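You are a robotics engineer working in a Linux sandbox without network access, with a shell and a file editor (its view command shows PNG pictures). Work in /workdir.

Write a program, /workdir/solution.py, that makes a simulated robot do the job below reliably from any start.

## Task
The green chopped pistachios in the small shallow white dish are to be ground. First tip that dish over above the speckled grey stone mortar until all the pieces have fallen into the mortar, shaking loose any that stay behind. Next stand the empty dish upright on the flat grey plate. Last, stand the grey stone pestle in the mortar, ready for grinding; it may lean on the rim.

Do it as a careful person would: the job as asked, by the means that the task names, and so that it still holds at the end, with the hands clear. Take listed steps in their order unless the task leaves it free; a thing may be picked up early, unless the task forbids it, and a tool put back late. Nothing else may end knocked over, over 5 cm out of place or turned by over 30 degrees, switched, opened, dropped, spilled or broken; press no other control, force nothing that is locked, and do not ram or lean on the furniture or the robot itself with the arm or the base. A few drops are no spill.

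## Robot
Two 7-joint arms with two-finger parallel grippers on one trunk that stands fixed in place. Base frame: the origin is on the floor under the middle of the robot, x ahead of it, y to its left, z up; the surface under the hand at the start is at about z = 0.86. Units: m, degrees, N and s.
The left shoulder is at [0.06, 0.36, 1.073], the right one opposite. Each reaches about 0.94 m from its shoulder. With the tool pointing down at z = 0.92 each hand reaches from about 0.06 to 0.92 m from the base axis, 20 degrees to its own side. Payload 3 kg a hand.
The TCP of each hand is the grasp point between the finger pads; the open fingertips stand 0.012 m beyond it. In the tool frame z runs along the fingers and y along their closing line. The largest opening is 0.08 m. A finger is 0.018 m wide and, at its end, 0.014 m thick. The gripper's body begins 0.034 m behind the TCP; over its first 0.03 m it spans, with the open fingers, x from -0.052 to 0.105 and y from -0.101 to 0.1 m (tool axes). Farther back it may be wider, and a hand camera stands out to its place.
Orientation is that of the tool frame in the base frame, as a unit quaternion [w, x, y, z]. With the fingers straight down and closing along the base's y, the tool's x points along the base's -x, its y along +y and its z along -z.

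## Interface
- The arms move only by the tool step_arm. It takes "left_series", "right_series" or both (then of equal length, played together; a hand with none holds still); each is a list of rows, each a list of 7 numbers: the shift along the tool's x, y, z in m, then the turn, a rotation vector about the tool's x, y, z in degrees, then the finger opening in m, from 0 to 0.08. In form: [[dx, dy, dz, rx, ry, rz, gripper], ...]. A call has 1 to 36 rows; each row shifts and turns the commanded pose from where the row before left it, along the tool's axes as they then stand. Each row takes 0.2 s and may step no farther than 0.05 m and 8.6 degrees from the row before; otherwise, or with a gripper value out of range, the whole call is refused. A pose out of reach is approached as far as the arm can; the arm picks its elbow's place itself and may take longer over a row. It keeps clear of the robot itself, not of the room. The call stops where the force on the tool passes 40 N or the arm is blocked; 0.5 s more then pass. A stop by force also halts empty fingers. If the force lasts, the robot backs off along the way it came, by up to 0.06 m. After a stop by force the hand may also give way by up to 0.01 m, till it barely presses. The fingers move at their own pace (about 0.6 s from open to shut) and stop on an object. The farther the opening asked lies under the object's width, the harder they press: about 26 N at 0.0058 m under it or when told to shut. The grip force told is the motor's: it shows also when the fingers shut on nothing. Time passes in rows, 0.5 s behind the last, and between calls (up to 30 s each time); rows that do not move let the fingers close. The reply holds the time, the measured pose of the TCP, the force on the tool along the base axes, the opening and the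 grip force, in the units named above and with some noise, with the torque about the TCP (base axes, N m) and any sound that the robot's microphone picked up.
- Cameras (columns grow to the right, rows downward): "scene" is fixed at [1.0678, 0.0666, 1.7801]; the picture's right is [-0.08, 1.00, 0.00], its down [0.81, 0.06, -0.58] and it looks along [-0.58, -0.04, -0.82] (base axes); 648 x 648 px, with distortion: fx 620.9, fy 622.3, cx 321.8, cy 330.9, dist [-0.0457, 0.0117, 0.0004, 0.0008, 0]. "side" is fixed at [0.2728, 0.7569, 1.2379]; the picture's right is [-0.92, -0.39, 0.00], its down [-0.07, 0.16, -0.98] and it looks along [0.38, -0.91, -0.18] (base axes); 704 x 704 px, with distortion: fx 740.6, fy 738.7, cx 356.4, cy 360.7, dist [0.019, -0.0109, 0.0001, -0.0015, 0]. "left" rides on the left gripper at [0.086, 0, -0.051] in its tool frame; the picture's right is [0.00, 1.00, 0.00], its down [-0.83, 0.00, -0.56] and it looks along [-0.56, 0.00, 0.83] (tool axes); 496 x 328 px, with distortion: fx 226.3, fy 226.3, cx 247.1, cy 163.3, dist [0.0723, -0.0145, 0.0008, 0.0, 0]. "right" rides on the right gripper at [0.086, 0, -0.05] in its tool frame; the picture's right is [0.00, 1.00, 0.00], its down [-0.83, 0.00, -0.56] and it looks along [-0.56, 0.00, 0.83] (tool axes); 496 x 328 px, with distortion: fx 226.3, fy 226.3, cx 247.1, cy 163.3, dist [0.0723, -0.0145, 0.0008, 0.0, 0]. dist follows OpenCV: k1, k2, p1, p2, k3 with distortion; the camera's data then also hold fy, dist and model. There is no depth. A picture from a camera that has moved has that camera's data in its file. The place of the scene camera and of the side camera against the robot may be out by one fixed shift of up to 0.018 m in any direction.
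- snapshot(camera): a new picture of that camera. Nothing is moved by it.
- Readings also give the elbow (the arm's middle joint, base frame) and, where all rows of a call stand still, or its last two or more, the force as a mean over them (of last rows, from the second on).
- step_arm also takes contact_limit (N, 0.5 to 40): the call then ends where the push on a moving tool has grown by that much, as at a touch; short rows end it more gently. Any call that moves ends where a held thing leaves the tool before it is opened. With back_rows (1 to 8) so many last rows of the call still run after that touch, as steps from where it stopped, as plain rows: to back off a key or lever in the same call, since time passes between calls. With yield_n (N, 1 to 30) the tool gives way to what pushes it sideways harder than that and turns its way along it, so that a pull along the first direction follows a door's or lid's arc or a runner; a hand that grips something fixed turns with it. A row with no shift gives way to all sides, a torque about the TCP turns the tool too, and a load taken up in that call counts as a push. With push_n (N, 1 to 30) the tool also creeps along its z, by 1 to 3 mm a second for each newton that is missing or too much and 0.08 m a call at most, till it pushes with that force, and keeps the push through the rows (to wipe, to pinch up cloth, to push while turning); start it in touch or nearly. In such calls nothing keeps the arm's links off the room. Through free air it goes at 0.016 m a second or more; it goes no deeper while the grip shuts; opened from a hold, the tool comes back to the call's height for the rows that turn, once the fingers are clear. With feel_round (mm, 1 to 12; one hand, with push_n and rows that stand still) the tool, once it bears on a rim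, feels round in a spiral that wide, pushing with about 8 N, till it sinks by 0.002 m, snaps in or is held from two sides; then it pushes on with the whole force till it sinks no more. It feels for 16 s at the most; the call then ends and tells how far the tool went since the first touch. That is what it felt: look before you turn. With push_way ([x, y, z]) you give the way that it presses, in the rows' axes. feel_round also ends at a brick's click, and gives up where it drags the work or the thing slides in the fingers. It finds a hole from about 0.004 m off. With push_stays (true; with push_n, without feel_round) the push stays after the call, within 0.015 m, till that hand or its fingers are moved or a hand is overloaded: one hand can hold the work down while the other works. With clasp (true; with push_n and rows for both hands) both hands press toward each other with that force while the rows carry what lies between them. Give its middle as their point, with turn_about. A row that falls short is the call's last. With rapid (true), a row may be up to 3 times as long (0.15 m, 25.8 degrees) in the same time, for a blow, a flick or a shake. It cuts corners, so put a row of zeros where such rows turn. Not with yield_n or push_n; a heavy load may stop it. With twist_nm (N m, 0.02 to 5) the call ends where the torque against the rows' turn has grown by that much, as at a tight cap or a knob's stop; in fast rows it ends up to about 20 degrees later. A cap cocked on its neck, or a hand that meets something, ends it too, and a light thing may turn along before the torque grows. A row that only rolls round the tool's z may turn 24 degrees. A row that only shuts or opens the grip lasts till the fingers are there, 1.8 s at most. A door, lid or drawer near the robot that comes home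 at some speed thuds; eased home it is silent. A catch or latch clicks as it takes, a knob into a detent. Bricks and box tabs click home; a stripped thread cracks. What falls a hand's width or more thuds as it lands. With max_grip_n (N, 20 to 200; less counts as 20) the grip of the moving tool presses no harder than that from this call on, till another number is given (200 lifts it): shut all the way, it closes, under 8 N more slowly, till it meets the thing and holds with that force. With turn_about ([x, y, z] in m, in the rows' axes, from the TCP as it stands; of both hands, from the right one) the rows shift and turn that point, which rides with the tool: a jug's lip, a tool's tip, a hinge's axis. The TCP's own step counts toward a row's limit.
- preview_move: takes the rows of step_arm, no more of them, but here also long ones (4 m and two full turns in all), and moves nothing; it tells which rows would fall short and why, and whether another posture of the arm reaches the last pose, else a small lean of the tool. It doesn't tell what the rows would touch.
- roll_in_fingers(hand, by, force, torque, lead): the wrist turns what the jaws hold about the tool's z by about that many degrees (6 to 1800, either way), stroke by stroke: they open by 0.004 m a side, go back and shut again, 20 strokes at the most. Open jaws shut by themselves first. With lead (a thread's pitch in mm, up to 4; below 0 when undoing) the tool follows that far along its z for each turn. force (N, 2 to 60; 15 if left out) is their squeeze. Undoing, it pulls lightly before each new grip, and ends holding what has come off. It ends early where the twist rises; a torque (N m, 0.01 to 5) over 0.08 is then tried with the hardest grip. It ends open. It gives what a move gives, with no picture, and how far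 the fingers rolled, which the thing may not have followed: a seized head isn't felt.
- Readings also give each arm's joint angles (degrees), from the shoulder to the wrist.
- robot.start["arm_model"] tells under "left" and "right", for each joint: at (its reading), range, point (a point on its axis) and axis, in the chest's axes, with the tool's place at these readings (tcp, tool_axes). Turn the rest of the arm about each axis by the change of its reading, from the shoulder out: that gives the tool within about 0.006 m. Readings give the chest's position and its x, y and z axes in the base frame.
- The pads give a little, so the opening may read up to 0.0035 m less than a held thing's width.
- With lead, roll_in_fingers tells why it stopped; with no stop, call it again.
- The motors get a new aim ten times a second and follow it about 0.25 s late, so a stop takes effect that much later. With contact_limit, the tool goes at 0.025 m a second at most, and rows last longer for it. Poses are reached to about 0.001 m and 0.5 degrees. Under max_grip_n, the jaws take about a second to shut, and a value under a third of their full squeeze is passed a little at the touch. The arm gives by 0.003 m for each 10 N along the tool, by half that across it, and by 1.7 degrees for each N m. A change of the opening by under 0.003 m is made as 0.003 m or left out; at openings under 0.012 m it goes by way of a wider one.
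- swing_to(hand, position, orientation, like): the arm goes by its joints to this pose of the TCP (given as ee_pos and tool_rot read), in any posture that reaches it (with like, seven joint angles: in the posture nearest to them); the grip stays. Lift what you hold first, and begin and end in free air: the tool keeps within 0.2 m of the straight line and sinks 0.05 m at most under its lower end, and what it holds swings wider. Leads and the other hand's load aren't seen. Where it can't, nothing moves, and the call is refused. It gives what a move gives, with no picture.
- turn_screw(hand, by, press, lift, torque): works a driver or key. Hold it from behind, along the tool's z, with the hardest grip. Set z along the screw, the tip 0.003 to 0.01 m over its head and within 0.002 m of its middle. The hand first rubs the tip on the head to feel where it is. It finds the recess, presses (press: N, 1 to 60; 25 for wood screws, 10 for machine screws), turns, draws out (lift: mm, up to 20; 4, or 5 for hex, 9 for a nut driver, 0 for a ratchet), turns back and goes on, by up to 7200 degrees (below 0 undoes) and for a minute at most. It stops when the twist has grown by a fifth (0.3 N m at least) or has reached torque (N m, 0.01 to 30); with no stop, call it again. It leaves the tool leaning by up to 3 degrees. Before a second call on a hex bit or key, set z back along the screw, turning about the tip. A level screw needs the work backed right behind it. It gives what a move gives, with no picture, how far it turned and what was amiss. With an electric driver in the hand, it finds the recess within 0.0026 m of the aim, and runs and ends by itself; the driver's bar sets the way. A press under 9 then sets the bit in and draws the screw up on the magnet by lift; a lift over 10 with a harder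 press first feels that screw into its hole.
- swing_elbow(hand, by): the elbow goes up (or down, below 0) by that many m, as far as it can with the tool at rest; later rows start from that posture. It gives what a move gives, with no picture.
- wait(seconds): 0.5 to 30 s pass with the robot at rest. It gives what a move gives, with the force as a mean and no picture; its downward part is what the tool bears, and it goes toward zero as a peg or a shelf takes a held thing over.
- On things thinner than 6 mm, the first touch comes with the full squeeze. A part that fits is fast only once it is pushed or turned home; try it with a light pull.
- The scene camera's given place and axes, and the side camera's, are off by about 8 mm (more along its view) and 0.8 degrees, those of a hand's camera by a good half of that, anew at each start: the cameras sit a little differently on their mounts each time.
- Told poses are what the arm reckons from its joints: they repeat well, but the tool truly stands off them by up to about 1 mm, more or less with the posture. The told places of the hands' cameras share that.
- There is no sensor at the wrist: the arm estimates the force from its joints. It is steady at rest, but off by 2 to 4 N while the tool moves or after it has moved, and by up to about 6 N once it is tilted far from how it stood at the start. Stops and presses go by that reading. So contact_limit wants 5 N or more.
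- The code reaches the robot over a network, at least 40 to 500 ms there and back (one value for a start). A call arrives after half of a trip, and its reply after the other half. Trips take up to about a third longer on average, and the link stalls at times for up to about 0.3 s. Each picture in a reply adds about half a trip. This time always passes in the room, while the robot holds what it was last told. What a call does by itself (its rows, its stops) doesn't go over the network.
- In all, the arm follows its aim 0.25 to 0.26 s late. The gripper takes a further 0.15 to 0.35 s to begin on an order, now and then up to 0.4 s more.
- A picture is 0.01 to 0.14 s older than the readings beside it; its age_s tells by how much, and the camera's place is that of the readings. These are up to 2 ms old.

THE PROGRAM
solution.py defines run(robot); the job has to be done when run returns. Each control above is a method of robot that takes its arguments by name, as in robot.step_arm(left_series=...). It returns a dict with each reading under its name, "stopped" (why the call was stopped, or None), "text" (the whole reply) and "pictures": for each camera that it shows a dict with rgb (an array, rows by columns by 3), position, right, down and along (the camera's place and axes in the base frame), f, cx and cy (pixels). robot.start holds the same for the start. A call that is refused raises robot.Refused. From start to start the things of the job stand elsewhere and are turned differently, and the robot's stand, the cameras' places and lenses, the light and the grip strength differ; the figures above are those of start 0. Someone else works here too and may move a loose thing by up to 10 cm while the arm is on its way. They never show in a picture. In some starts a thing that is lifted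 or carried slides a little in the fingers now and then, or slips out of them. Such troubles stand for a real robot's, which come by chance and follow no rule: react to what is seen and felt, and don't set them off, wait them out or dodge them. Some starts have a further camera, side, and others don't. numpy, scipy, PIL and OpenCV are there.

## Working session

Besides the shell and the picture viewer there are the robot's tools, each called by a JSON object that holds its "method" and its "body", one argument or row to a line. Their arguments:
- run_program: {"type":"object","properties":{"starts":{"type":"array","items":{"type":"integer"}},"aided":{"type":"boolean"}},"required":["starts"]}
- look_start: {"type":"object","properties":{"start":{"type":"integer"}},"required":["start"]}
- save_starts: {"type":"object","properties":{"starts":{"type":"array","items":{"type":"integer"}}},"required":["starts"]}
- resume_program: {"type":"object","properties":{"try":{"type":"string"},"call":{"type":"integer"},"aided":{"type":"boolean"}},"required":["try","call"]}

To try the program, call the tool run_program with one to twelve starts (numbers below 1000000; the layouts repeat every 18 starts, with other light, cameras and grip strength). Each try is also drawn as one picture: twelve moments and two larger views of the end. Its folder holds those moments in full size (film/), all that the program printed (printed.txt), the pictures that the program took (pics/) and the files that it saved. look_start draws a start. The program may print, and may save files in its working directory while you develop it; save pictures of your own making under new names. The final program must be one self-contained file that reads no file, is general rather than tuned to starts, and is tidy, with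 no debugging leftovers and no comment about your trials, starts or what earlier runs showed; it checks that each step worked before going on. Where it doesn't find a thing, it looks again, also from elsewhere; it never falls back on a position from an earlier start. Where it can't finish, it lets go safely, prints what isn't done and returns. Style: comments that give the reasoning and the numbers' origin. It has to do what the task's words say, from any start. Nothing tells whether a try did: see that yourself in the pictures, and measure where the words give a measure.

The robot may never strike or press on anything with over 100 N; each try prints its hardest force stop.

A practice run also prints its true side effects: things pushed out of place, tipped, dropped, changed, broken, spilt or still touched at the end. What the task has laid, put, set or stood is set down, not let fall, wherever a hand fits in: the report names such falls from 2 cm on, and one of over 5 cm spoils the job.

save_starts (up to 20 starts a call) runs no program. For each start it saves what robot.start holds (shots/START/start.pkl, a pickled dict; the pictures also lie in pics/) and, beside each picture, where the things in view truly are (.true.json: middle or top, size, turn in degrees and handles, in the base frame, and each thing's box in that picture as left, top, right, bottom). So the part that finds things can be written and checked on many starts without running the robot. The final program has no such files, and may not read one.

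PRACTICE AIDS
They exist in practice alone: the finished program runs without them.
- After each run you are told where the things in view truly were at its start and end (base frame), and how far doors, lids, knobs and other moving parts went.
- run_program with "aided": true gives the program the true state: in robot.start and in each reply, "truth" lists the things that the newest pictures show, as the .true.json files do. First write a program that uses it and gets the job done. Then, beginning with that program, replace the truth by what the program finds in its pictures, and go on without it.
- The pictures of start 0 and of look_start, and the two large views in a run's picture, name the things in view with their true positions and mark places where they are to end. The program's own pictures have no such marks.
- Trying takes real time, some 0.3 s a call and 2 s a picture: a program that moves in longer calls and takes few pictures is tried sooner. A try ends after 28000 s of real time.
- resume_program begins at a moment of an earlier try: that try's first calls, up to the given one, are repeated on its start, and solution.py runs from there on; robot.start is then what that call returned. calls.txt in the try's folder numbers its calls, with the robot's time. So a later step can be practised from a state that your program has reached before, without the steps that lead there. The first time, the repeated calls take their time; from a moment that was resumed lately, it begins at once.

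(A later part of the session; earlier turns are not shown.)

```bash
        """Put down what is held: in a good place if that can be done, else on whatever is under it."""
        try:
            self.recover(BadGrip())
        except Trouble:
            if self.holder:
                self.holder.move(shift(UP * (TABLE + 0.02 - self.holder.aim[2, 3])) @ self.holder.aim, GENTLE, contact_limit=TOUCH)
                with contextlib.suppress(Trouble):
                    self.release()


def run(robot):
    job = Job(robot)
    try:
        job.work()
    except (Failure, Trouble) as failure:
        print(f'Giving up: {failure}.')
        job.abandon()
    job.retire()
    undone = [words for done, words in ((job.empty, 'the pistachios are not all in the mortar'),
                                        (job.dish_on_plate() and 'dish' not in job.doubted, 'the dish is not on the plate'),
                                        (job.pestle_stands() and 'pestle' not in job.doubted, 'the pestle does not stand in the mortar'))
              if not done]
    print(f'Not done: {"; ".join(undone)}.' if undone else 'The job is done.')
EOF
cat > dev/aid.py <<'EOF'


# ======== development wrapper: truth in place of sight, with a log
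import pickle, time, sys
TRUTH = {}; LOG = []; JOB = []; CALLS = []
USE_TRUTH = USE_TRUTH_FLAG
def _take(rep):
    for t in rep.get('truth', []) or []:
        if 'centre' in t:
            n = 'dish' if t['name'].startswith('dish') else t['name'].split()[-1]
            if n in RESTING: TRUTH[n] = t
    return rep
def true_pose(name, T=None):
    t = (T or TRUTH)[name]; c = np.array(t['centre'])
    if name == 'dish': return shift(c + UP * 0.0145)
    if name == 'pestle':
        a = unit(np.array(t['handles'][0]) - c); az = bearing(a)
        R = turn(UP, az) @ turn(Y, PESTLE_SLOPE - t['tilt'] if a[2] > .2 else PESTLE_SLOPE)
        if a[2] > .2: R = turn(UP, az) @ turn(Y, -np.degrees(np.arcsin(a[2])) - 2)
        return pose(R, c - R[:, 0] * PESTLE_MIDDLE)
    return shift(on_table(c))
CENTRE = {'dish': UP * -0.0145, 'pestle': X * PESTLE_MIDDLE, 'mortar': UP * 0.045, 'plate': UP * 0.01}
def _err(name, p): return np.round(1000 * (carried(p, CENTRE[name][None])[0] - TRUTH[name]['centre']), 1) if name in TRUTH else ''
def _tag():
    f = sys._getframe(2); tag = []
    while f.f_code.co_name not in ('run', 'work') and f.f_back:
        if f.f_code.co_name not in ('play', 'move', 'go', '<listcomp>', '<genexpr>', 'views'): tag.append(f.f_code.co_name)
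        f = f.f_back
    return '<'.join(tag)
def note(*a): CALLS.append(' '.join(map(str, a)))
class Proxy:
    def __init__(s, r): s.r = r; s.start = _take(r.start); s.Refused = r.Refused; s.t = 0
    def step_arm(s, **k):
        rep = _take(s.r.step_arm(**k)); h = 'left' if 'left_series' in k else 'right'; s.t = rep['t']; extra = ''
        if JOB and JOB[0].held in TRUTH and JOB[0].holder.side == h:
            j = JOB[0]; P = pose(Rotation.from_quat(np.roll(rep[h + '_tool_rot'], -1)).as_matrix(), rep[h + '_ee_pos'])
            extra = f'held err={_err(j.held, P @ j.in_hand)} tilt={TRUTH[j.held]["tilt"]}'
        note(f"t={rep['t']} {h[0]} {_tag()} n={len(k[h+'_series'])} p={rep[h+'_ee_pos']} w={rep[h+'_width']} F={rep[h+'_force']} q={np.round(rep[h+'_joint angles']).astype(int)} {extra} {rep['stopped'] and rep['stopped'][:90] or ''}", [l for l in rep['text'].split('\n') if 'sound' in l or 'heard' in l] or '')
        return rep
    def swing_to(s, **k):
        try: rep = _take(s.r.swing_to(**k))
        except s.Refused as e: note('swing refused', e); print('swing refused', e); raise
        s.t = rep['t']; note(f"t={rep['t']} swing {k['hand']} {rep['stopped']}"); return rep
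    def preview_move(s, **k):
        rep = s.r.preview_move(**k)
        if 'short' in rep['text']: note('  preview', rep['text'][:200])
        return rep
    def snapshot(s, **k): return _take(s.r.snapshot(**k))
    def __getattr__(s, n): return getattr(s.r, n)
_view = Workplace.view
def view(self, arm, picture=None):
    picture = picture or self.robot.snapshot(camera=arm.side)['pictures'][arm.side]
    v = _view(self, arm, picture); JOB[:] = [self]
    v.number = len(LOG)
    LOG.append(dict(tag=_tag(), side=arm.side, picture=picture, clear=v.clear.copy(), shift=arm.camera_shift, tool=arm.pose, width=arm.width, truth=dict(TRUTH), t=self.robot.t, calls=[]))
    return v
Workplace.view = view
def _state(j): return dict(at=dict(j.at), held=j.held, holder_pose=j.holder and j.holder.pose, in_hand=j.in_hand, as_taken=j.as_taken, poured=j.poured, pestle_put_in=j.pestle_put_in)
_find = Workplace.find
def find(self, name, view, near):
    t0 = time.process_time()
    out = ((true_pose(name), 1.0) if name in TRUTH else (np.eye(4), 0.)) if USE_TRUTH else _find(self, name, view, near)
    note(f'    find {name} #{view.number} {LOG[view.number]["side"]} q={out[1]:.2f} err={_err(name, out[0])} p={np.round(out[0][:3,3],3)} cpu={time.process_time()-t0:.1f}')
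    LOG[view.number]['calls'].append(('find', name, near, _state(self), out))
    return out
Workplace.find = find
_fit_held = fit_held
def fit_held(name, view, tool, as_taken):
    t0 = time.process_time()
    if not USE_TRUTH: out = _fit_held(name, view, tool, as_taken)
    elif name == 'dish': out = (shift((inv(tool) @ shift(TRUTH[name]['centre']))[:3, 3] - carried(as_taken, CENTRE[name][None])[0]) @ as_taken, 1.0)
    else:
        t = TRUTH[name]; c = (inv(tool) @ shift(t['centre']))[:3, 3]; x = unit(-(c - UP * .003) * [1, 0, 1]); y = as_taken[:3, 1]
        out = (pose(np.c_[x, y, np.cross(x, y)], c * [1, 0, 1] - x * PESTLE_MIDDLE), 1.0)
    note(f'    held {name} #{view.number} q={out[1]:.2f} err={_err(name, tool @ out[0])} moved={np.round(1000 * (out[0] - as_taken)[:3, 3], 1)} cpu={time.process_time()-t0:.1f}')
    LOG[view.number]['calls'].append(('held', name, None, _state(JOB[0]), out))
    return out
_pieces_in = pieces_in
def pieces_in(view, dish):
    out = _pieces_in(view, dish); note(f'    pieces #{view.number} {out}')
    LOG[view.number]['calls'].append(('pieces', 'dish', dish, _state(JOB[0]), out))
    return out
_print = print
def print(*a): note(*a); _print(f't={JOB[0].robot.t if JOB else 0}', *[str(x)[:150] for x in a])
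_run = run
def run(robot):
    TRUTH.clear(); LOG.clear(); CALLS.clear(); JOB.clear()
    try: _run(Proxy(robot))
    finally:
        pickle.dump(LOG, open('log.pkl', 'wb')); open('trace.txt', 'w').write('\n'.join(CALLS) + '\n')
        if JOB: pickle.dump((JOB[0].low_clutter, JOB[0].tall_clutter, JOB[0].inland), open('maps.pkl', 'wb'))
        if 'pestle' in TRUTH: _print('pestle tilt', TRUTH['pestle']['tilt'])
EOF
./build.sh truth; cat dev/fake.py
```

```text
1397 solution.py
"""kinematic stand-in for the robot, to exercise the planner offline"""
import sys,os,time; sys.path.insert(0,'dev'); from common import load,truth
src=open('solution.py').read(); G={}; exec(compile(src,'solution.py','exec'),G); globals().update(G); os.makedirs('/tmp/fake',exist_ok=True)
class Fake:
    class Refused(Exception): pass
    def __init__(s,n,moves={}):
        s.start=load(n); s.T=truth(n)
        for k,d in moves.items():
            s.T[k]['centre']=list(np.add(s.T[k]['centre'],d))
            if k=='pestle': s.T[k]['handles']=[list(np.add(s.T[k]['handles'][0],d))]
        s.start['truth']=list(s.T.values()); s.arm={h:Arm(s,h) for h in('left','right')}; s.t=0; s.held=None
    def run(s,k,do):
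        h='left' if 'left_series' in k else 'right'; a=s.arm[h]; p=a.pose; q=a.joints[None]; short=False
        for r in k[h+'_series']:
            if do: assert norm(r[:3])<.0501 and norm(r[3:6])<8.61,r
            p=p@pose(Rotation.from_rotvec(r[3:6],degrees=True).as_matrix(),r[:3]); q,m=a.solve(p[None],q,10); short|=m[0]>.002
        if not do: return {'text':'fall short' if short else 'ok'}
        a.pose=p; a.joints=q[0]; s.t+=.5+.2*len(k[h+'_series']); w=r[6]
        if w==0 and not s.held:
            n=min(('dish','pestle'),key=lambda n:apart(s.T[n]['centre'],p[:3,3])); s.held=(h,n,inv(p)@true_pose(n,s.T))
        elif s.held and s.held[0]==h:
            j=G['JOB'][0]; n=s.held[1]
            if w>0: s.held=None
            else:
                P=p@j.in_hand
                if n=='dish': s.T[n]=dict(s.T[n],centre=list(P[:3,3]-UP*.0145))
                else:
                    if abs(inv(j.in_hand)[0,3])>.08 and p[2,3]>1.03 and P[2,0]<.3: P=p@inv(hanging(inv(j.in_hand)))
                    s.T[n]=dict(s.T[n],centre=list(P[:3,3]+P[:3,0]*PESTLE_MIDDLE),handles=[list(P[:3,3]+P[:3,0]*.09)])
        if w==0: w={'dish':.0035,'pestle':.027}[s.held[1]]
        return {'t':round(s.t,1),'text':'','stopped':None,h+'_ee_pos':np.round(p[:3,3],3).tolist(),h+'_tool_rot':np.roll(Rotation.from_matrix(p[:3,:3]).as_quat(),1),h+'_joint angles':q[0].round().tolist(),h+'_width':w,h+'_grip_force':0,h+'_force':0,'truth':list(s.T.values())}
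    def step_arm(s,**k): return s.run(k,True)
    def preview_move(s,**k): return s.run(k,False)
    def snapshot(s,camera): return {'pictures':s.start['pictures']}
if __name__=='__main__':
    import io,contextlib
    for n in map(int,sys.argv[2:]):
        f=Fake(n); t=time.time(); b=io.StringIO(); cwd=os.getcwd(); os.chdir('/tmp/fake')
        try:
            with contextlib.redirect_stdout(b): run(f)
        finally:
            os.chdir(cwd); L=b.getvalue().split('\n')
            print('==',n,f'cpu {time.time()-t:.1f} sim {f.t:.0f} pics {len(G["LOG"])}'); print('\n'.join(l for l in L if l and (sys.argv[1]=='v' or l[0]!=' ' or 'preview' in l)))
```

```bash
cd /workdir && ls && cat build.sh && wc -l src/*.py dev/*.py && cat src/a_head.py
```

```text
build.sh
crops.py
dev
pics
runs
shots
solution.py
src
start0
summ.py
#!/bin/bash
# build.sh final | log | truth
cd /workdir; cat src/*.py > solution.py
[ "$1" = log ] && sed 's/USE_TRUTH_FLAG/False/' dev/aid.py >> solution.py
[ "$1" = truth ] && sed 's/USE_TRUTH_FLAG/True/' dev/aid.py >> solution.py
python3 -c "import ast;ast.parse(open('solution.py').read())"; wc -l solution.py
  158 src/a_head.py
  285 src/b_vision.py
  199 src/c_arm.py
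  103 src/d_paths.py
  560 src/e_job.py
   92 dev/aid.py
   16 dev/common.py
   35 dev/e1.py
   37 dev/e2.py
   24 dev/e3.py
   20 dev/e4.py
   38 dev/e5.py
   26 dev/e6.py
   43 dev/fake.py
   17 dev/feat.py
   19 dev/fing.py
   42 dev/lib0.py
    9 dev/lm.py
   13 dev/mont.py
   17 dev/prof.py
    6 dev/t1.py
   24 dev/t2.py
   17 dev/t3.py
   20 dev/tfind.py
    8 dev/tfind2.py
    8 dev/tpad.py
   21 dev/tv.py
 1857 total
"""Tip the pistachios into the mortar, stand the dish on the plate, stand the pestle in the mortar.

The things are found by fitting their known shapes to the pictures.  Every move is chosen among many
candidates by a model of the arm, and every step is checked by sight or touch before the next begins.
Lengths are in m, angles in degrees, places in the base frame unless said otherwise.
"""
import contextlib
import copy
import itertools
from functools import cached_property
from typing import Callable, NamedTuple

import cv2
import numpy as np
from numpy.linalg import inv, norm
from scipy import ndimage
from scipy.spatial.distance import cdist
from scipy.spatial.transform import Rotation

# ---------------------------------------------------------------- the things, as measured in pictures

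TABLE = 0.86                                    # height of the table top, from the robot's data
AREA = ((0.35, 1.10), (-0.62, 0.62))            # x and y range of the table top that the hands reach
DISH_R, DISH_H = 0.0413, 0.0295                 # crest of the dish's rim: radius, height over its foot
DISH_WALL = 16                                  # the upper wall leans outward by this much
MORTAR_R, MORTAR_H, MORTAR_BORE = 0.065, 0.090, 0.051
MORTAR_FLOOR = 0.024                            # inner floor over the table
MORTAR_RINGS = np.array([(0.0635, 0.087), (0.0625, 0.058), (0.0555, 0.036), (0.041, 0.002)])  # (radius, height)
PLATE_R, PLATE_H, PLATE_FLOOR = 0.099, 0.019, 0.009
# The pestle is 0.151 long.  As a chain of balls: (distance from the middle of its bulb, radius).
PESTLE_BALLS = np.array([(0.000, 0.0190), (0.009, 0.0193), (0.021, 0.0180), (0.033, 0.0160), (0.045, 0.0143),
                         (0.057, 0.0135), (0.069, 0.0135), (0.081, 0.0138), (0.093, 0.0142), (0.105, 0.0146),
                         (0.118, 0.0143)])
BULB = 0.0195                                   # height of the bulb's middle over what it rests on
PESTLE_MIDDLE, PESTLE_BALANCE = 0.0565, 0.048   # from the bulb to half its length, and to where it balances
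PESTLE_SLOPE = 2.4                              # a lying pestle's axis dips so much toward the thin end

PAD = (0.009, 0.0108, -0.0042, 0.0095)          # a dark finger pad: half width, z of its tip and back, thickness

X, Y, UP = np.eye(3)


# ---------------------------------------------------------------- geometry

def unit(v):
    return v / np.maximum(norm(v, axis=-1, keepdims=True), 1e-9)


def dot(a, b):
    return np.sum(a * b, axis=-1, keepdims=True)


def heading(angle):
    """Level unit vector(s) at this angle from the base's x."""
    a = np.radians(angle)
    return np.stack([np.cos(a), np.sin(a), np.zeros_like(a)], -1)


def bearing(v):
    return np.degrees(np.arctan2(v[..., 1], v[..., 0]))


def turn(axis, angle):
    """Rotation matrix (or matrices) about an axis, by Rodrigues' formula."""
    cross = np.cross(np.eye(3), unit(np.asarray(axis, float))[..., None, :])
    angle = np.radians(angle)[..., None, None]
    return np.eye(3) + np.sin(angle) * cross + (1 - np.cos(angle)) * (cross @ cross)


def angle_between(a, b):
    return np.degrees(np.arccos(np.clip(dot(unit(a), unit(b))[..., 0], -1, 1)))


def on_table(xy, height=0.0):
    xy = np.asarray(xy, float)[..., :2]
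    return np.concatenate([xy, np.full(xy.shape[:-1] + (1,), TABLE + height)], -1)


def apart(a, b):
    """Level distance."""
    return norm(np.asarray(a)[..., :2] - np.asarray(b)[..., :2], axis=-1)


def lattice(*axes):
    return np.stack(np.meshgrid(*axes, indexing='ij'), -1).reshape(-1, len(axes))


def ramp(x, zero, one):
    return np.clip((x - zero) / (one - zero), 0, 1)


def pose(rotation=np.eye(3), position=(0.0, 0.0, 0.0)):
    """4 x 4 transform(s); the arguments broadcast."""
    matrix = np.zeros(np.broadcast_shapes(np.shape(rotation)[:-2], np.shape(position)[:-1]) + (4, 4))
    matrix[..., :3, :3], matrix[..., :3, 3], matrix[..., 3, 3] = rotation, position, 1
    return matrix


def shift(position):
    return pose(position=position)


def spin(axis, angle):
    return pose(turn(axis, angle))


def carried(transform, points):
    """Points (n x 3) as moved by the transform(s)."""
    return points @ np.swapaxes(transform[..., :3, :3], -1, -2) + transform[..., None, :3, 3]


def rotation_vector(matrix):
    return Rotation.from_matrix(matrix[..., :3, :3]).as_rotvec(degrees=True)


def between(start, end, fractions):
    """Poses on the straight way from one pose to another."""
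    fractions = np.asarray(fractions)[:, None]
    turned = Rotation.from_rotvec(fractions * rotation_vector(inv(start) @ end), degrees=True).as_matrix()
    return pose(start[:3, :3] @ turned, start[:3, 3] + fractions * (end - start)[:3, 3])


def twist(matrix):
    """The part of a rotation that is about the z axis."""
    return np.degrees(np.arctan2(matrix[..., 1, 0] - matrix[..., 0, 1], matrix[..., 0, 0] + matrix[..., 1, 1]))


def combine(*choices):
    """All products that take one transform from each choice."""
    products = np.eye(4)[None]
    for choice in choices:
        products = (products[:, None] @ np.reshape(choice, (-1, 4, 4))).reshape(-1, 4, 4)
    return products


# Each thing has a frame.  Mortar and plate: at the middle of the foot.  Dish: at the middle of the rim, with x
# away from the grip.  Pestle: in the bulb, with x along the shaft.  At rest they lie so over their spot:
RESTING = {'mortar': pose(), 'plate': pose(), 'dish': shift(UP * DISH_H),
           'pestle': shift([-PESTLE_MIDDLE, 0, BULB]) @ spin(Y, PESTLE_SLOPE)}
# Upright cylinders that enclose them: (x, y, z of the top, radius).
COLUMNS = {'mortar': np.array([(0, 0, MORTAR_H, MORTAR_R)]), 'plate': np.array([(0, 0, PLATE_H, PLATE_R)]),
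           'dish': np.array([(0, 0, 0, DISH_R + 0.001)]), 'pestle': PESTLE_BALLS @ [(1, 0, 0, 0), (0, 0, 1, 1)]}
DEPTHS = {'mortar': MORTAR_H, 'plate': PLATE_H, 'dish': DISH_H, 'pestle': 2 * BULB}


def hull(name, place):
    """Points round a thing's columns, whose hull covers it."""
    tops, radii = COLUMNS[name][:, :3], COLUMNS[name][:, 3]
    rings = (tops[:, None] + heading(np.arange(0.0, 360, 30)) * (radii[:, None, None] + 0.006)).reshape(-1, 3)
    return carried(place, np.concatenate([rings + UP * 0.004, rings - UP * (DEPTHS[name] + 0.004)]))


def leaning(lean):
    """The pestle in the mortar's frame: bulb on the floor, and shaft so far off plumb against the edge of the bore."""
    angle = np.radians(lean)
    height = MORTAR_FLOOR + BULB
    offset = MORTAR_BORE - (MORTAR_H - height) * np.tan(angle) - PESTLE_BALLS[:, 1].min() / np.cos(angle)
    return pose(turn(Y, np.subtract(lean, 90)), np.multiply.outer(offset, X) + UP * height)
```

```bash
cd /workdir && cat src/b_vision.py
```

```text
# ---------------------------------------------------------------- pictures

def blur(image, sigma):
    return cv2.GaussianBlur(image, (0, 0), sigma)


class View:
    """A picture with its camera, and the maps that the shape fits sample.

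    Brightness and colour are taken as logarithms, so that differences are ratios and hold in any light.
    """

    def __init__(self, picture, shift=0.0):
        self.eye = np.array(picture['position'], float) + shift
        self.axes = np.array([picture['right'], picture['down'], picture['along']], float)
        self.focal = np.array([picture['f'], picture.get('fy', picture['f'])])
        self.centre = np.array([picture['cx'], picture['cy']])
        self.dist = picture.get('dist', np.zeros(5))
        self.rgb = picture['rgb'].astype(np.float32)
        self.clear = np.ones(self.rgb.shape[:2], np.uint8)
        self.needed = 0.85

    def project(self, points):
        """Pixels (column, row) of points; those behind or far beside the camera land outside the picture."""
        local = (points - self.eye) @ self.axes.T
        x, y = np.moveaxis(local[..., :2] / np.maximum(local[..., 2:], 1e-4), -1, 0)
        k1, k2, p1, p2, k3 = self.dist
        r2 = np.minimum(x * x + y * y, 2.5)       # the lens polynomial holds only about as far as the corners
        gain = 1 + r2 * (k1 + r2 * (k2 + r2 * k3))
        bent = np.stack([x * gain + 2 * p1 * x * y + p2 * (r2 + 2 * np.minimum(x * x, r2)),
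                         y * gain + 2 * p2 * x * y + p1 * (r2 + 2 * np.minimum(y * y, r2))], -1)
        bent[(x * x + y * y > 2.5) | (local[..., 2] < 0.01)] = -9
        return bent * self.focal + self.centre

    def sample(self, points, *maps):
        """For each point: whether it is in clear view, and the value of each map there."""
        where = np.moveaxis(self.project(points), -1, 0)[::-1]
        seen = ndimage.map_coordinates(self.clear, where, order=0) > 0
        return [seen] + [ndimage.map_coordinates(m, where, order=1) for m in maps]

    def hide(self, corners):
        """Leave out what the convex body with these corners covers."""
        pixels = self.project(corners)
        pixels = pixels[np.abs(pixels - self.centre).max(1) < 8 * self.focal[0]]
        if len(pixels) > 2:
            cv2.fillConvexPoly(self.clear, cv2.convexHull(np.round(pixels).astype(np.int32)), 0)

    def hide_balls(self, centres, radii):
        for outline in circle(self, centres, unit(centres - self.eye), radii[:, None, None] * 1.1, 12)[0]:
            self.hide(outline)

    def without(self, bodies, needed):
        """A copy with convex bodies left out, in which this share of a shape has to show."""
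        view = copy.copy(self)
        view.clear, view.needed = self.clear.copy(), needed
        for corners in bodies:
            view.hide(corners)
        return view

    def share(self, values, seen):
        """Mean over the points in view; a shape of which too little shows counts for less."""
        return np.sum(values * seen, -1) / np.maximum(seen.sum(-1), self.needed * seen.shape[-1])

    def pixel(self, points):
        """Size of a pixel at these points."""
        return norm(points - self.eye, axis=-1, keepdims=True) / self.focal[0]

    @cached_property
    def raw(self):
        return np.log(self.rgb.mean(2) + 20)       # the offset keeps the grain of dark parts small

    @cached_property
    def light(self):
        return blur(self.raw, 0.8)

    @cached_property
    def even(self):
        """Brightness with the speckle evened out and the edges kept."""
        return blur(cv2.medianBlur(self.raw, 5), 0.6)

    @cached_property
    def tint(self):
        """log(green/red) and log(green/blue), against the picture's bright, pale parts (marble, robot)."""
        red, green, blue = np.moveaxis(np.log(blur(self.rgb, 1.0) + 12), -1, 0)
        tint = np.stack([green - red, green - blue])
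        pale = (self.light > np.percentile(self.light, 70)) & (np.abs(tint).max(0) < 0.3)
        return tint - (np.median(tint[:, pale], axis=1)[:, None, None] if pale.any() else 0)

    @cached_property
    def grey(self):
        return ramp(np.abs(self.tint).max(0), 0.24, 0.14)

    @cached_property
    def green(self):
        """Pistachio colour: yellowish green, unlike both the pure green ramekin and the yellow foods."""
        over_red, over_blue = self.tint
        return ramp(over_blue, 0.15, 0.3) * ramp(over_red, 0.0, 0.06) * ramp(over_red / np.maximum(over_blue, 0.1), 0.8, 0.55)

    @cached_property
    def stone(self):
        """Grey speckle: brightness that changes in every direction, which an edge or a shadow does not."""
        gx, gy = cv2.Sobel(self.light, -1, 1, 0) / 8, cv2.Sobel(self.light, -1, 0, 1) / 8
        xx, yy, xy = blur(gx * gx, 2), blur(gy * gy, 2), blur(gx * gy, 2)
        weakest = np.sqrt(np.maximum((xx + yy) / 2 - np.hypot((xx - yy) / 2, xy), 0))
        return ramp(weakest, 0.005, 0.013) * self.grey

    @cached_property
    def plain(self):
        """Grey or white surface without edges; the median passes over the marble's thin veins."""
        detail = cv2.medianBlur(np.abs(self.light - blur(self.raw, 2.5)), 5)
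        return ramp(detail, 0.022, 0.010) * self.grey


def climb(score, guess, step, rounds):
    """Maximise score(candidates, coarseness) on ever finer lattices; coarseness halves from 1."""
    guess, step = np.array(guess, float), np.array(step, float)
    offsets = lattice(*[range(-2, 3) if len(guess) <= 3 else range(-1, 2)] * len(guess))
    offsets = offsets[np.argsort(np.abs(offsets).sum(1), kind='stable')]      # a tie stays put
    for coarse in 0.5 ** np.arange(rounds):
        for _ in range(4):
            candidates = guess + offsets * step * coarse
            values = score(candidates, coarse)
            guess = candidates[values.argmax()]
            if np.abs(offsets[values.argmax()]).max() < np.abs(offsets).max():
                break
    return guess, values.max()


def search(score, candidates, step, rounds, tries=3, spacing=0.04):
    """Climb from the best few candidates that lie apart; gives the best fit and its score."""
    values = np.concatenate([score(part, 1.0) for part in np.array_split(candidates, len(candidates) // 2000 + 1)])
    fits = []
    for _ in range(tries):
        best = candidates[values.argmax()]
        fits.append(climb(score, best, step, rounds))
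        values[apart(candidates, best) < spacing] = -np.inf
    return max(fits, key=lambda fit: fit[1])


def places(step, near=None, within=0.13):
    """Lattice of (x, y) over the whole table, or round a place as far as a thing may have been moved."""
    if near is None:
        return lattice(*[np.arange(low, high, step) for low, high in AREA])
    span = np.arange(-within, within + step / 2, step)
    return np.asarray(near)[:2] + lattice(span, span)


def across(view, points, normals, width, *maps):
    """Each map's values a width (at least 1.3 pixels) inside and outside an outline."""
    reach = normals * np.maximum(width, 1.3 * view.pixel(points))
    inner, outer = view.sample(points - reach, *maps), view.sample(points + reach, *maps)
    return [inner[0] & outer[0]] + inner[1:] + outer[1:]


def circle(view, centres, axes, radius, count):
    """Points of circles, with their outward normals as the camera sees them."""
    first = unit(np.cross(axes, [0.6, 0.8, 0.01]))[..., None, :]
    second = np.cross(axes[..., None, :], first)
    angle = np.linspace(0, 2 * np.pi, count, endpoint=False)[:, None]
    spokes = np.cos(angle) * first + np.sin(angle) * second
    points = centres[:, None] + radius * spokes
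    normals = unit(np.cross(points - view.eye, np.cross(axes[..., None, :], spokes)))
    return points, normals * np.sign(dot(normals, spokes))


def stone_score(view, points, normals, core, width):
    """How well speckled stone fills an outline.

    The speckle tells the stone from its shadow but is smeared by some pixels; the edge then places it.
    """
    pixel = view.pixel(points)
    seen, inner, outer = across(view, points, normals, width, view.even)
    edge = view.share(np.tanh((outer - inner) / 0.3), seen)
    seen, stone, light = view.sample(np.concatenate([core, points - normals * (width + 2 * pixel)], 1), view.stone, view.even)
    filled = view.share(stone, seen)
    shade = np.sum(light * seen, 1, keepdims=True) / np.maximum(seen.sum(1, keepdims=True), 1)
    seen, stone, light, grey = view.sample(points + normals * (width + 5 * pixel), view.stone, view.even, view.grey)
    free = view.share((1 - stone) * (0.4 + 0.6 * grey * ramp(light - shade, 0.0, 0.2)), seen)
    return (0.4 + 0.6 * edge) * (0.15 + 0.85 * filled) * free


def mortar_score(view, xy, width):
    foot = on_table(xy)[:, None]
    sight = unit(foot + UP * 0.06 - view.eye)
    side = unit(np.cross(sight, UP) + 1e-6)
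    angle = np.linspace(0.05, 2 * np.pi + 0.05, 36, endpoint=False)[:, None]
    normals = np.cos(angle) * side + np.sin(angle) * np.cross(side, sight)
    for _ in range(2):
        # The outline in each direction is the ring that reaches out farthest; the second pass adds perspective.
        level = normals * [1, 1, 0]
        ring = MORTAR_RINGS[np.argmax(norm(level, axis=-1, keepdims=True) * MORTAR_RINGS[:, 0]
                                      + normals[..., 2:] * MORTAR_RINGS[:, 1], -1)]
        points = foot + unit(level) * ring[..., :1] + UP * ring[..., 1:]
        ray = unit(points - view.eye)
        normals = unit(normals - ray * dot(normals, ray))
    middle = points.mean(1, keepdims=True)
    core = np.concatenate([middle + (points[:, ::3] - middle) * 0.7, middle + (points[:, 1::6] - middle) * 0.3], 1)
    return stone_score(view, points, normals, core, width)


def pestle_score(view, poses, width):
    axes = poses[:, :3, 0]
    balls = carried(poses, np.outer(PESTLE_BALLS[:, 0], X))
    side = unit(np.cross(axes[:, None], balls - view.eye))
    lengthwise = unit(np.cross(balls - view.eye, side))
    angle = np.radians([-55, -20, 20, 55])[:, None]
    thick_cap = np.sin(angle) * side[:, :1] - np.cos(angle) * lengthwise[:, :1]
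    thin_cap = np.sin(angle) * side[:, -1:] + np.cos(angle) * lengthwise[:, -1:]
    normals = np.concatenate([side, -side, thick_cap, thin_cap], 1)
    count = len(PESTLE_BALLS)
    ball = list(range(count)) * 2 + [0] * 4 + [count - 1] * 4
    return stone_score(view, balls[:, ball] + normals * PESTLE_BALLS[ball, 1:], normals, balls, width)


def rim_score(view, centres, axes, width):
    """The dish's rim shows as a line that is brighter than both the shaded inner wall and what lies outside."""
    points, normals = circle(view, centres, axes, DISH_R, 48)
    seen, inner, outer = across(view, points, normals, width + 0.001 + view.pixel(points), view.light)
    _, crest, grey = view.sample(points, view.light, view.grey)
    line = np.clip((crest - inner) / 0.06, -1, 1) + np.clip((crest - outer) / 0.06, -0.5, 1)
    return view.share(line / 2 * grey, seen)


def plate_score(view, xy, width):
    """A plain grey disc with a sharp edge, darker than the marble beyond its shadow."""
    centres = on_table(xy, PLATE_H)
    points, normals = circle(view, centres, UP, PLATE_R, 36)
    seen, inner, outer = across(view, points, normals, width, view.light)
    edge = view.share(np.minimum(np.abs(outer - inner) / 0.1, 1), seen)
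    spokes = points - centres[:, None]
    seen_in, plain, inner = view.sample(centres[:, None] + spokes * np.resize([0.85, 0.6, 0.3], 36)[:, None], view.plain, view.light)
    seen_out, grey, outer = view.sample(points + normals * 0.018, view.grey, view.light)
    darker = view.share(ramp(outer - inner, 0.0, 0.15) * grey, seen_in & seen_out)
    return edge * darker * view.share(plain, seen_in)


def find_mortar(view, near):
    xy, score = search(lambda xy, coarse: mortar_score(view, xy, 0.008 * coarse), places(0.016, near), (0.008, 0.008), 5)
    return shift(on_table(xy)), score


def find_plate(view, near):
    xy, score = search(lambda xy, coarse: plate_score(view, xy, 0.009 * coarse), places(0.012, near), (0.008, 0.008), 5)
    return shift(on_table(xy)), score


def find_dish(view, near, filled, base):
    return shift(UP), 0.0


def find_lying_pestle(view, near):
    return shift(UP), 0.0


def find_standing_pestle(view, mortar):
    return shift(UP), 0.0


def fit_held(name, view, tool, in_hand):
    return in_hand, 0.0


def pieces_in(view, dish):
    return False


def camera_shift(view, tool, opening):
    """How far a hand's camera sits off its told place, in tool axes, from where it sees the dark finger pads.

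    The pads are 0.1 m from the lens, so they show a shift well, and the camera's small turn hardly matters.
    """
    x, tip, back, thick = PAD
    edges = [((x, 0.003, tip), (x, thick - 0.001, tip), (1, 0, 1)), ((-x, 0.003, back), (-x, thick - 0.001, back), (-1, 0, -1)),
             ((x, thick, tip), (x, thick, back), (0, 1, 0)), ((x, thick, back), (-x, thick, back), (0, 1, 0))]
    points = np.concatenate([np.linspace(a, b, 9)[1:-1] for a, b, _ in edges]) + [0, opening / 2, 0]
    normals = np.repeat([unit(np.array(n, float)) for _, _, n in edges], 7, 0)
    points = carried(tool, np.concatenate([points, points * [1, -1, 1]]))
    normals = np.concatenate([normals, normals * [1, -1, 1]]) @ tool[:3, :3].T

    def score(shifts, coarse):
        seen, inner, outer = across(view, points - (shifts @ tool[:3, :3].T)[:, None], normals, 0.002 * coarse, view.light)
        return view.share(np.tanh((outer - inner) / 0.5), seen)

    return search(score, lattice(*[np.arange(-0.012, 0.0121, 0.002)] * 3), (0.001,) * 3, 4, spacing=0.004)[0]
```

```bash
cd /workdir && cat src/c_arm.py src/d_paths.py
```

```text
# ---------------------------------------------------------------- the arms

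# The hand as balls (x, y, z, radius) in the tool frame, from the gripper's data and the arm's looks.
FINGER = np.array([(0, 0.007, 0.003, 0.010), (0, 0.009, -0.010, 0.011), (0, 0.018, -0.026, 0.012)])
FINGERS = 2 * len(FINGER)
HAND = np.array([(0, y, -0.066, 0.033) for y in (-0.072, -0.036, 0, 0.036, 0.072)]
                + [(0, -0.086, -0.050, 0.017), (0, 0.086, -0.050, 0.017), (-0.034, 0, -0.054, 0.024),
                   (0.090, 0, -0.059, 0.026), (0.050, 0, -0.080, 0.016),                      # camera and its stalk
                   (0, 0, -0.130, 0.070), (0, 0, -0.190, 0.055), (0, 0, -0.250, 0.052)])      # wrist
# The forearm: (share of the way from wrist to elbow, offset toward the robot's middle, radius).
FOREARM = np.array([(0, -0.005, 0.055), (0, 0.075, 0.058), (0.22, 0.080, 0.045), (0.45, 0.045, 0.065),
                    (0.70, 0, 0.070), (1, 0, 0.100)])

CAMERA = np.array([0.086, 0, -0.051])
DOWN = pose(np.diag([-1.0, 1.0, -1.0]))         # the tool pointing straight down
OPEN = 0.08
BRISK, STEADY, GENTLE = (0.04, 7.5), (0.02, 6), (0.006, 3)      # paces: m and degrees a row of 0.2 s
TOUCH = 7                                       # N; the force reading is off by up to 4 N while the arm moves


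class Trouble(Exception):
    """A step did not go as planned.  It is tried again from what can then be seen."""


class BadGrip(Trouble):
    """What is held has to be put down and taken anew."""


class OutOfReach(BadGrip):
    """No arm can get there as things stand."""


class Failure(Exception):
    """The job cannot be finished."""


class Arm:
    """One arm: a model of it to plan with, and its moves."""

    def __init__(self, robot, side):
        self.robot, self.side = robot, side
        model = robot.start['arm_model'][side]
        chest = pose(np.transpose(robot.start['chest axes']), robot.start['chest position'])
        self.axes = unit(model['axis'] @ chest[:3, :3].T)
        self.points = carried(chest, np.array(model['point']))
        self.tool = chest @ pose(Rotation.from_matrix(np.transpose(model['tool_axes'])).as_matrix(), model['tcp'])
        self.zero = np.array(model['at'])
        self.low, self.high = np.array(model['range']).T
        # The arm is stretched where joint 4 reads 26, and the wrist loses a freedom where joint 6 reads 0.
        self.low[[3, 5]] = 27, 6
        self.shoulder = self.points[0]
        self.inward = -np.sign(self.shoulder[1])
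        self.note(robot.start)
        self.aim = self.pose                    # rows count from the commanded pose, not the measured one
        self.opening = min(self.width, OPEN)
        self.rest = self.pose
        self.aside = shift(self.shoulder + [0.32, -0.12 * self.inward, 0.15]) @ DOWN
        self.camera_shift = np.zeros(3)

    def note(self, reply):
        quaternion = np.roll(reply[self.side + '_tool_rot'], -1)
        self.pose = pose(Rotation.from_quat(quaternion).as_matrix(), reply[self.side + '_ee_pos'])
        self.joints = np.array(reply[self.side + '_joint angles'])
        self.width = reply[self.side + '_width']

    def links(self, joints):
        """How each link has moved since the start, for joint angles (..., 7)."""
        rotations = turn(self.axes, joints - self.zero)
        steps = pose(rotations, self.points - (rotations @ self.points[..., None])[..., 0])
        return np.stack(list(itertools.accumulate(np.moveaxis(steps, -3, 0), np.matmul)), -3)

    def solve(self, goals, joints, rounds):
        """Joint angles for tool poses by damped least squares, and how far each misses (0.2 m count as 1 rad).

        Joint 3 stays, and so the elbow stays up; the real arm, which may also swing its elbow, can do no less.
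        """
        for _ in range(rounds):
            links = self.links(joints)
            tool = links[:, -1] @ self.tool
            miss = np.hstack([(goals - tool)[:, :3, 3], 0.2 * np.radians(rotation_vector(goals @ inv(tool)))])
            axes = (links[..., :3, :3] @ self.axes[..., None])[..., 0]
            levers = tool[:, None, :3, 3] - carried(links, self.points[:, None])[..., 0, :]
            effect = np.concatenate([np.cross(axes, levers), 0.2 * axes], -1)
            effect[:, 2] = 0
            step = np.degrees(effect @ np.linalg.solve(np.swapaxes(effect, 1, 2) @ effect + 1e-4 * np.eye(6), miss[..., None]))[..., 0]
            joints = joints + step / np.maximum(np.abs(step).max(1, keepdims=True) / 25, 1)
            joints[:, :6] = np.clip(joints[:, :6], self.low[:6], self.high[:6])
        return joints, norm(miss, axis=1)

    def postures(self, paths, joints=None):
        """Joint angles along tool paths (n x k poses), and a cost for each that grows near the joints' limits."""
        if joints is None:
            joints = np.tile(self.zero * [1, 1, 0, 1, 0, 1, 1], (len(paths), 1))
            seed = self.links(joints[:1])[0, -1] @ self.tool
            joints[:, 6] += twist(inv(seed) @ paths[:, 0]) * np.sign(self.axes[6] @ self.tool[:3, 2])
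            joints, _ = self.solve(paths[:, 0], joints, 10)
            middle = (self.low[6] + self.high[6]) / 2
            joints[:, 6] = (joints[:, 6] - middle + 180) % 360 - 180 + middle
        else:
            joints = np.tile(joints, (len(paths), 1))
        postures, costs = [], np.zeros(len(paths))
        for goals in np.swapaxes(paths, 0, 1):
            joints, miss = self.solve(goals, joints, 7)
            margin = np.minimum(joints - self.low, self.high - joints).min(1)
            costs = np.maximum(costs, np.where((miss > 0.001) | (margin < 0), np.inf, np.exp(-margin.clip(0) / 15)))
            postures.append(joints)
        return np.stack(postures, 1), costs

    def balls(self, joints, opening):
        """The hand and forearm as centres (..., m, 3) and radii (m); the fingers come first."""
        finger = FINGER + [0, opening / 2, 0, 0]
        hand = np.concatenate([finger, finger * [1, -1, 1, 1], HAND])
        links = self.links(joints)
        elbow = carried(links[..., 3, :, :], self.points[3:4])
        wrist = carried(links[..., 4, :, :], self.points[5:6])
        inward = links[..., 4, None, :3, :3] @ self.axes[5] * self.inward
        forearm = wrist + FOREARM[:, :1] * (elbow - wrist) + FOREARM[:, 1:2] * inward
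        return (np.concatenate([carried(links[..., 6, :, :] @ self.tool, hand[:, :3]), forearm], -2),
                np.concatenate([hand[:, 3], FOREARM[:, 2]]))

    def body(self):
        """The balls as the arm now stands; the measured pose takes the model's error out."""
        centres, radii = self.balls(self.joints, self.width)
        return carried(self.pose @ inv(self.links(self.joints)[-1] @ self.tool), centres), radii

    def raised(self, place, height):
        """A pose brought up to a height.  It also comes nearer, for at full stretch the hand cannot rise otherwise."""
        return shift((UP + unit((self.shoulder - place[:3, 3]) * [1, 1, 0]) / 2) * max(height - place[2, 3], 0)) @ place

    def ways_to(self, goal, height):
        """Two ways to a pose at no less than a height, which turn about the vertical in either sense."""
        start, end = self.raised(self.aim, height), self.raised(goal, height)
        fractions = np.linspace(0, 1, 10)
        short = twist(end @ inv(start))
        ways = []
        for angle in (short, short - np.copysign(360, short)):
            way = between(start, pose(turn(UP, -angle) @ end[:3, :3], end[:3, 3]), fractions)
            way[:, :3, :3] = turn(UP, angle * fractions) @ way[:, :3, :3]
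            ways.append(way)
        return np.array(ways)

    def rows(self, poses):
        steps = inv(np.concatenate([[self.aim], poses[:-1]])) @ poses
        return {self.side + '_series': np.column_stack([steps[:, :3, 3], rotation_vector(steps), np.full(len(steps), self.opening)]).tolist()}

    def reaches(self, poses):
        """The robot's own word on a path."""
        try:
            return 'fall short' not in self.robot.preview_move(**self.rows(poses))['text']
        except self.robot.Refused:
            return False

    def play(self, poses, **options):
        """One row for each pose; gives the reason if the arm did not get through them."""
        try:
            reply = self.robot.step_arm(**self.rows(poses), **options)
        except self.robot.Refused as refusal:
            return str(refusal)
        self.note(reply)
        # Poses are reached to about 0.001 m and 0.5 degrees; a greater miss means that the aim is not known.
        miss = max(norm((self.pose - poses[-1])[:3, 3]) / 0.0015, norm(rotation_vector(inv(self.pose) @ poses[-1])))
        self.aim = poses[-1] if miss < 1 and not reply['stopped'] else self.pose
        return reply['stopped'] or ('it fell short' if miss > 5 else None)

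    def move(self, keys, pace, **options):
        """Go through key poses in straight lines; gives the reason if the arm was stopped."""
        poses = []
        for start, end in itertools.pairwise([self.aim, *np.reshape(keys, (-1, 4, 4))]):
            rows = max(norm((end - start)[:3, 3]) / pace[0], norm(rotation_vector(inv(start) @ end)) / pace[1])
            count = int(np.ceil(rows - 1e-3))
            poses += list(between(start, end, np.arange(1, count + 1) / count)) if count else []
        for first in range(0, len(poses), 36):
            stopped = self.play(np.array(poses[first:first + 36]), **options)
            if stopped:
                return stopped
        return None

    def go(self, keys, pace, **options):
        stopped = self.move(keys, pace, **options)
        if stopped:
            raise Trouble(f'the {self.side} arm stopped: {stopped}')

    def grip(self, opening):
        self.opening = opening
        self.play(self.aim[None])

    def swing_home(self):
        """Back to the pose and posture of the start, from high enough for the swing to sink and stray."""
        if np.abs(self.joints - self.zero).max() < 3:
            return
        self.move(self.raised(self.aim, 1.16), STEADY)
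        if self.pose[2, 3] > 1.12:
            start = self.robot.start
            with contextlib.suppress(self.robot.Refused):
                self.note(self.robot.swing_to(hand=self.side, position=start[self.side + '_ee_pos'],
                                              orientation=start[self.side + '_tool_rot'], like=self.zero.tolist()))
                self.aim = self.pose


# ---------------------------------------------------------------- grips and paths

# A path is a row of key poses of the held thing (or of the empty tool) in the frame of the thing it leads to.
# The functions give many paths that are all the same to the task, but not to the arm.
YAWS = spin(UP, np.arange(0.0, 360, 15))[:, None]
# Level moves that a lying pestle may be given.
SLIDES = shift(heading(np.arange(0.0, 360, 30)) * np.array([0.07, 0.12])[:, None, None]).reshape(-1, 4, 4)

# Tipping: (angle, the lip's place ahead of the mortar's middle, its height over the rim).  The lip stays as low
# as the foot of the dish, and later the palm, allow, and a little short because the pieces fall forward.
TIPPING = np.array([(0, 0.030, 0.065), (25, 0.015, 0.045), (50, 0.0, 0.032), (70, -0.008, 0.025), (90, -0.010, 0.025),
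                    (105, -0.010, 0.040), (118, -0.008, 0.054), (128, -0.005, 0.070)])
LAST_LOOK = 3                                   # index of the last angle at which no piece moves yet
PESTLE_LEAN = 28                                # off plumb; the bulb then is 0.011 m from the middle of the flat floor


def back(distance):
    """A step back along the fingers."""
    return shift(UP * -distance)


def reaching(grip):
    """Tool poses over the thing, just short of it, and on it."""
    return [grip @ back(0.135), grip @ back(0.04), grip]


def liftings(grip):
    return YAWS @ np.array([*reaching(grip), shift(UP * 0.03) @ grip, grip @ back(0.135)])


def raisings(grip):
    """The fingers lift the thin end of the pestle in an arc about the bulb, which bears most of the weight meanwhile."""
    arc = pose(grip[:3, :3], turn(Y, [-20, -40, -60, -80]) @ grip[:3, 3])
    return np.array([[*reaching(grip), *arc, shift(UP * 0.20) @ grip]])


def slidings(grip):
    """The pestle is eased off the table by 3 mm and drawn along."""
    eased = shift(UP * 0.003) @ grip
    slides = spin(Y, -PESTLE_SLOPE) @ SLIDES @ spin(Y, PESTLE_SLOPE)
    return np.array([[*reaching(grip), eased, *between(eased, slide @ eased, [0.5, 1]), slide @ grip] for slide in slides])


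def hanging(grip):
    """The grip once the pestle has swung in it, which friction ends about 15 degrees short of plumb."""
    return pose(turn(Y, 75) @ grip[:3, :3], grip[:3, 3])


class Hold(NamedTuple):
    """A way to take a thing."""
    name: str
    grips: np.ndarray                           # tool poses in the thing's frame; the first is the ideal
    paths: Callable                             # from a grip to the tool paths that take the thing with it
    opening: float                              # on the way in and out
    widths: tuple                               # what a good grip reads; the pads give by up to 0.003


# The dish is wider than the jaws open, so they pinch its wall, leaning as the wall does.  With the TCP level with
# the rim the inner fingertip ends just over the bend to the floor.  A sideways lean adds reach.
BY_RIM = Hold('dish', combine(shift([-DISH_R, 0, 0.0015]), spin(Y, -DISH_WALL), spin(UP, [90, -90]), DOWN,
                              [back(-0.0018), spin(Y, -18), spin(Y, 18)]), liftings, 0.018, (0.0012, 0.0055))
# The wall has 14 flats.  On a flat the pinch reads 0.0025 and lets the dish slide; astride the edge between two
# it reads 0.0045 and holds far better.
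FLAT, ASTRIDE = 360 / 14, 0.0038
# The pinch holds only about 0.05 N m, so the pestle swings in it as in a hinge.  Taken near its thin end (no
# more of which may stick out than fits under the palm), it hangs bulb down by itself.
BY_THIN_END = Hold('pestle', combine(shift([(0.100, 0, 0.003), (0.092, 0, 0.003)]), spin(Y, [0, 8, -8, 16, -15, 24]),
                                     spin(UP, [180, 0]), DOWN), raisings, 0.056, (0.021, 0.033))
# If the thin end is too far off, or too near the mortar for the palm, the pestle is first moved by another part.
BY_ANY_PART = Hold('pestle', combine(shift([(PESTLE_BALANCE, 0, 0.003), (0.005, 0, 0.002)]), spin(UP, [0, 25, -25]),
                                     spin(Y, [0, 12, -12]), spin(X, [0, 12, -12]), spin(UP, [180, 0]), DOWN),
                   slidings, 0.066, (0.021, 0.042))


def pourings():
    """The lip opposite the grip goes down: no finger is in the way, and the weight does not twist the pinch."""
    angle, ahead, height = TIPPING.T
    return YAWS @ shift(np.outer(ahead, X) + np.outer(MORTAR_H + height, UP)) @ spin(Y, angle) @ shift(X * -DISH_R)


def settings(height=0.0, short=0.0):
    """The dish comes from the side of the grip down on a surface at this height, so much short of the middle."""
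    return YAWS @ shift([(-short - 0.03, 0, height + 0.12), (-short, 0, height + 0.025), (-short, 0, height)]) @ RESTING['dish']


def platings():
    """The plate's floor is flat to 0.055 m from its middle, so the foot may stand 0.02 m off it to spare reach."""
    return np.concatenate([settings(PLATE_FLOOR), settings(PLATE_FLOOR, 0.02)])


def standings(hang):
    """The bulb goes down to the floor as the pestle hangs (so far off plumb), then the shaft is leant on the rim."""
    end = leaning(PESTLE_LEAN)
    bulbs = end[:3, 3] * np.array([(0, 0, 1), (1, 0, 1), (1, 0, 1)]) + np.outer([MORTAR_H - MORTAR_FLOOR + 0.03, 0.03, 0], UP)
    return YAWS @ np.array([*pose(turn(Y, min(hang, PESTLE_LEAN) - 90), bulbs), end])


def lookouts(distances, slants):
    """Tool poses from which the camera sees the origin, at 28 degrees from the fingers and so clear of them."""
    return combine(YAWS[::2], spin(Y, slants), shift(np.outer(distances, UP)), spin(Y, -28), spin(UP, 180), DOWN,
                   shift(-CAMERA))[:, None]
```

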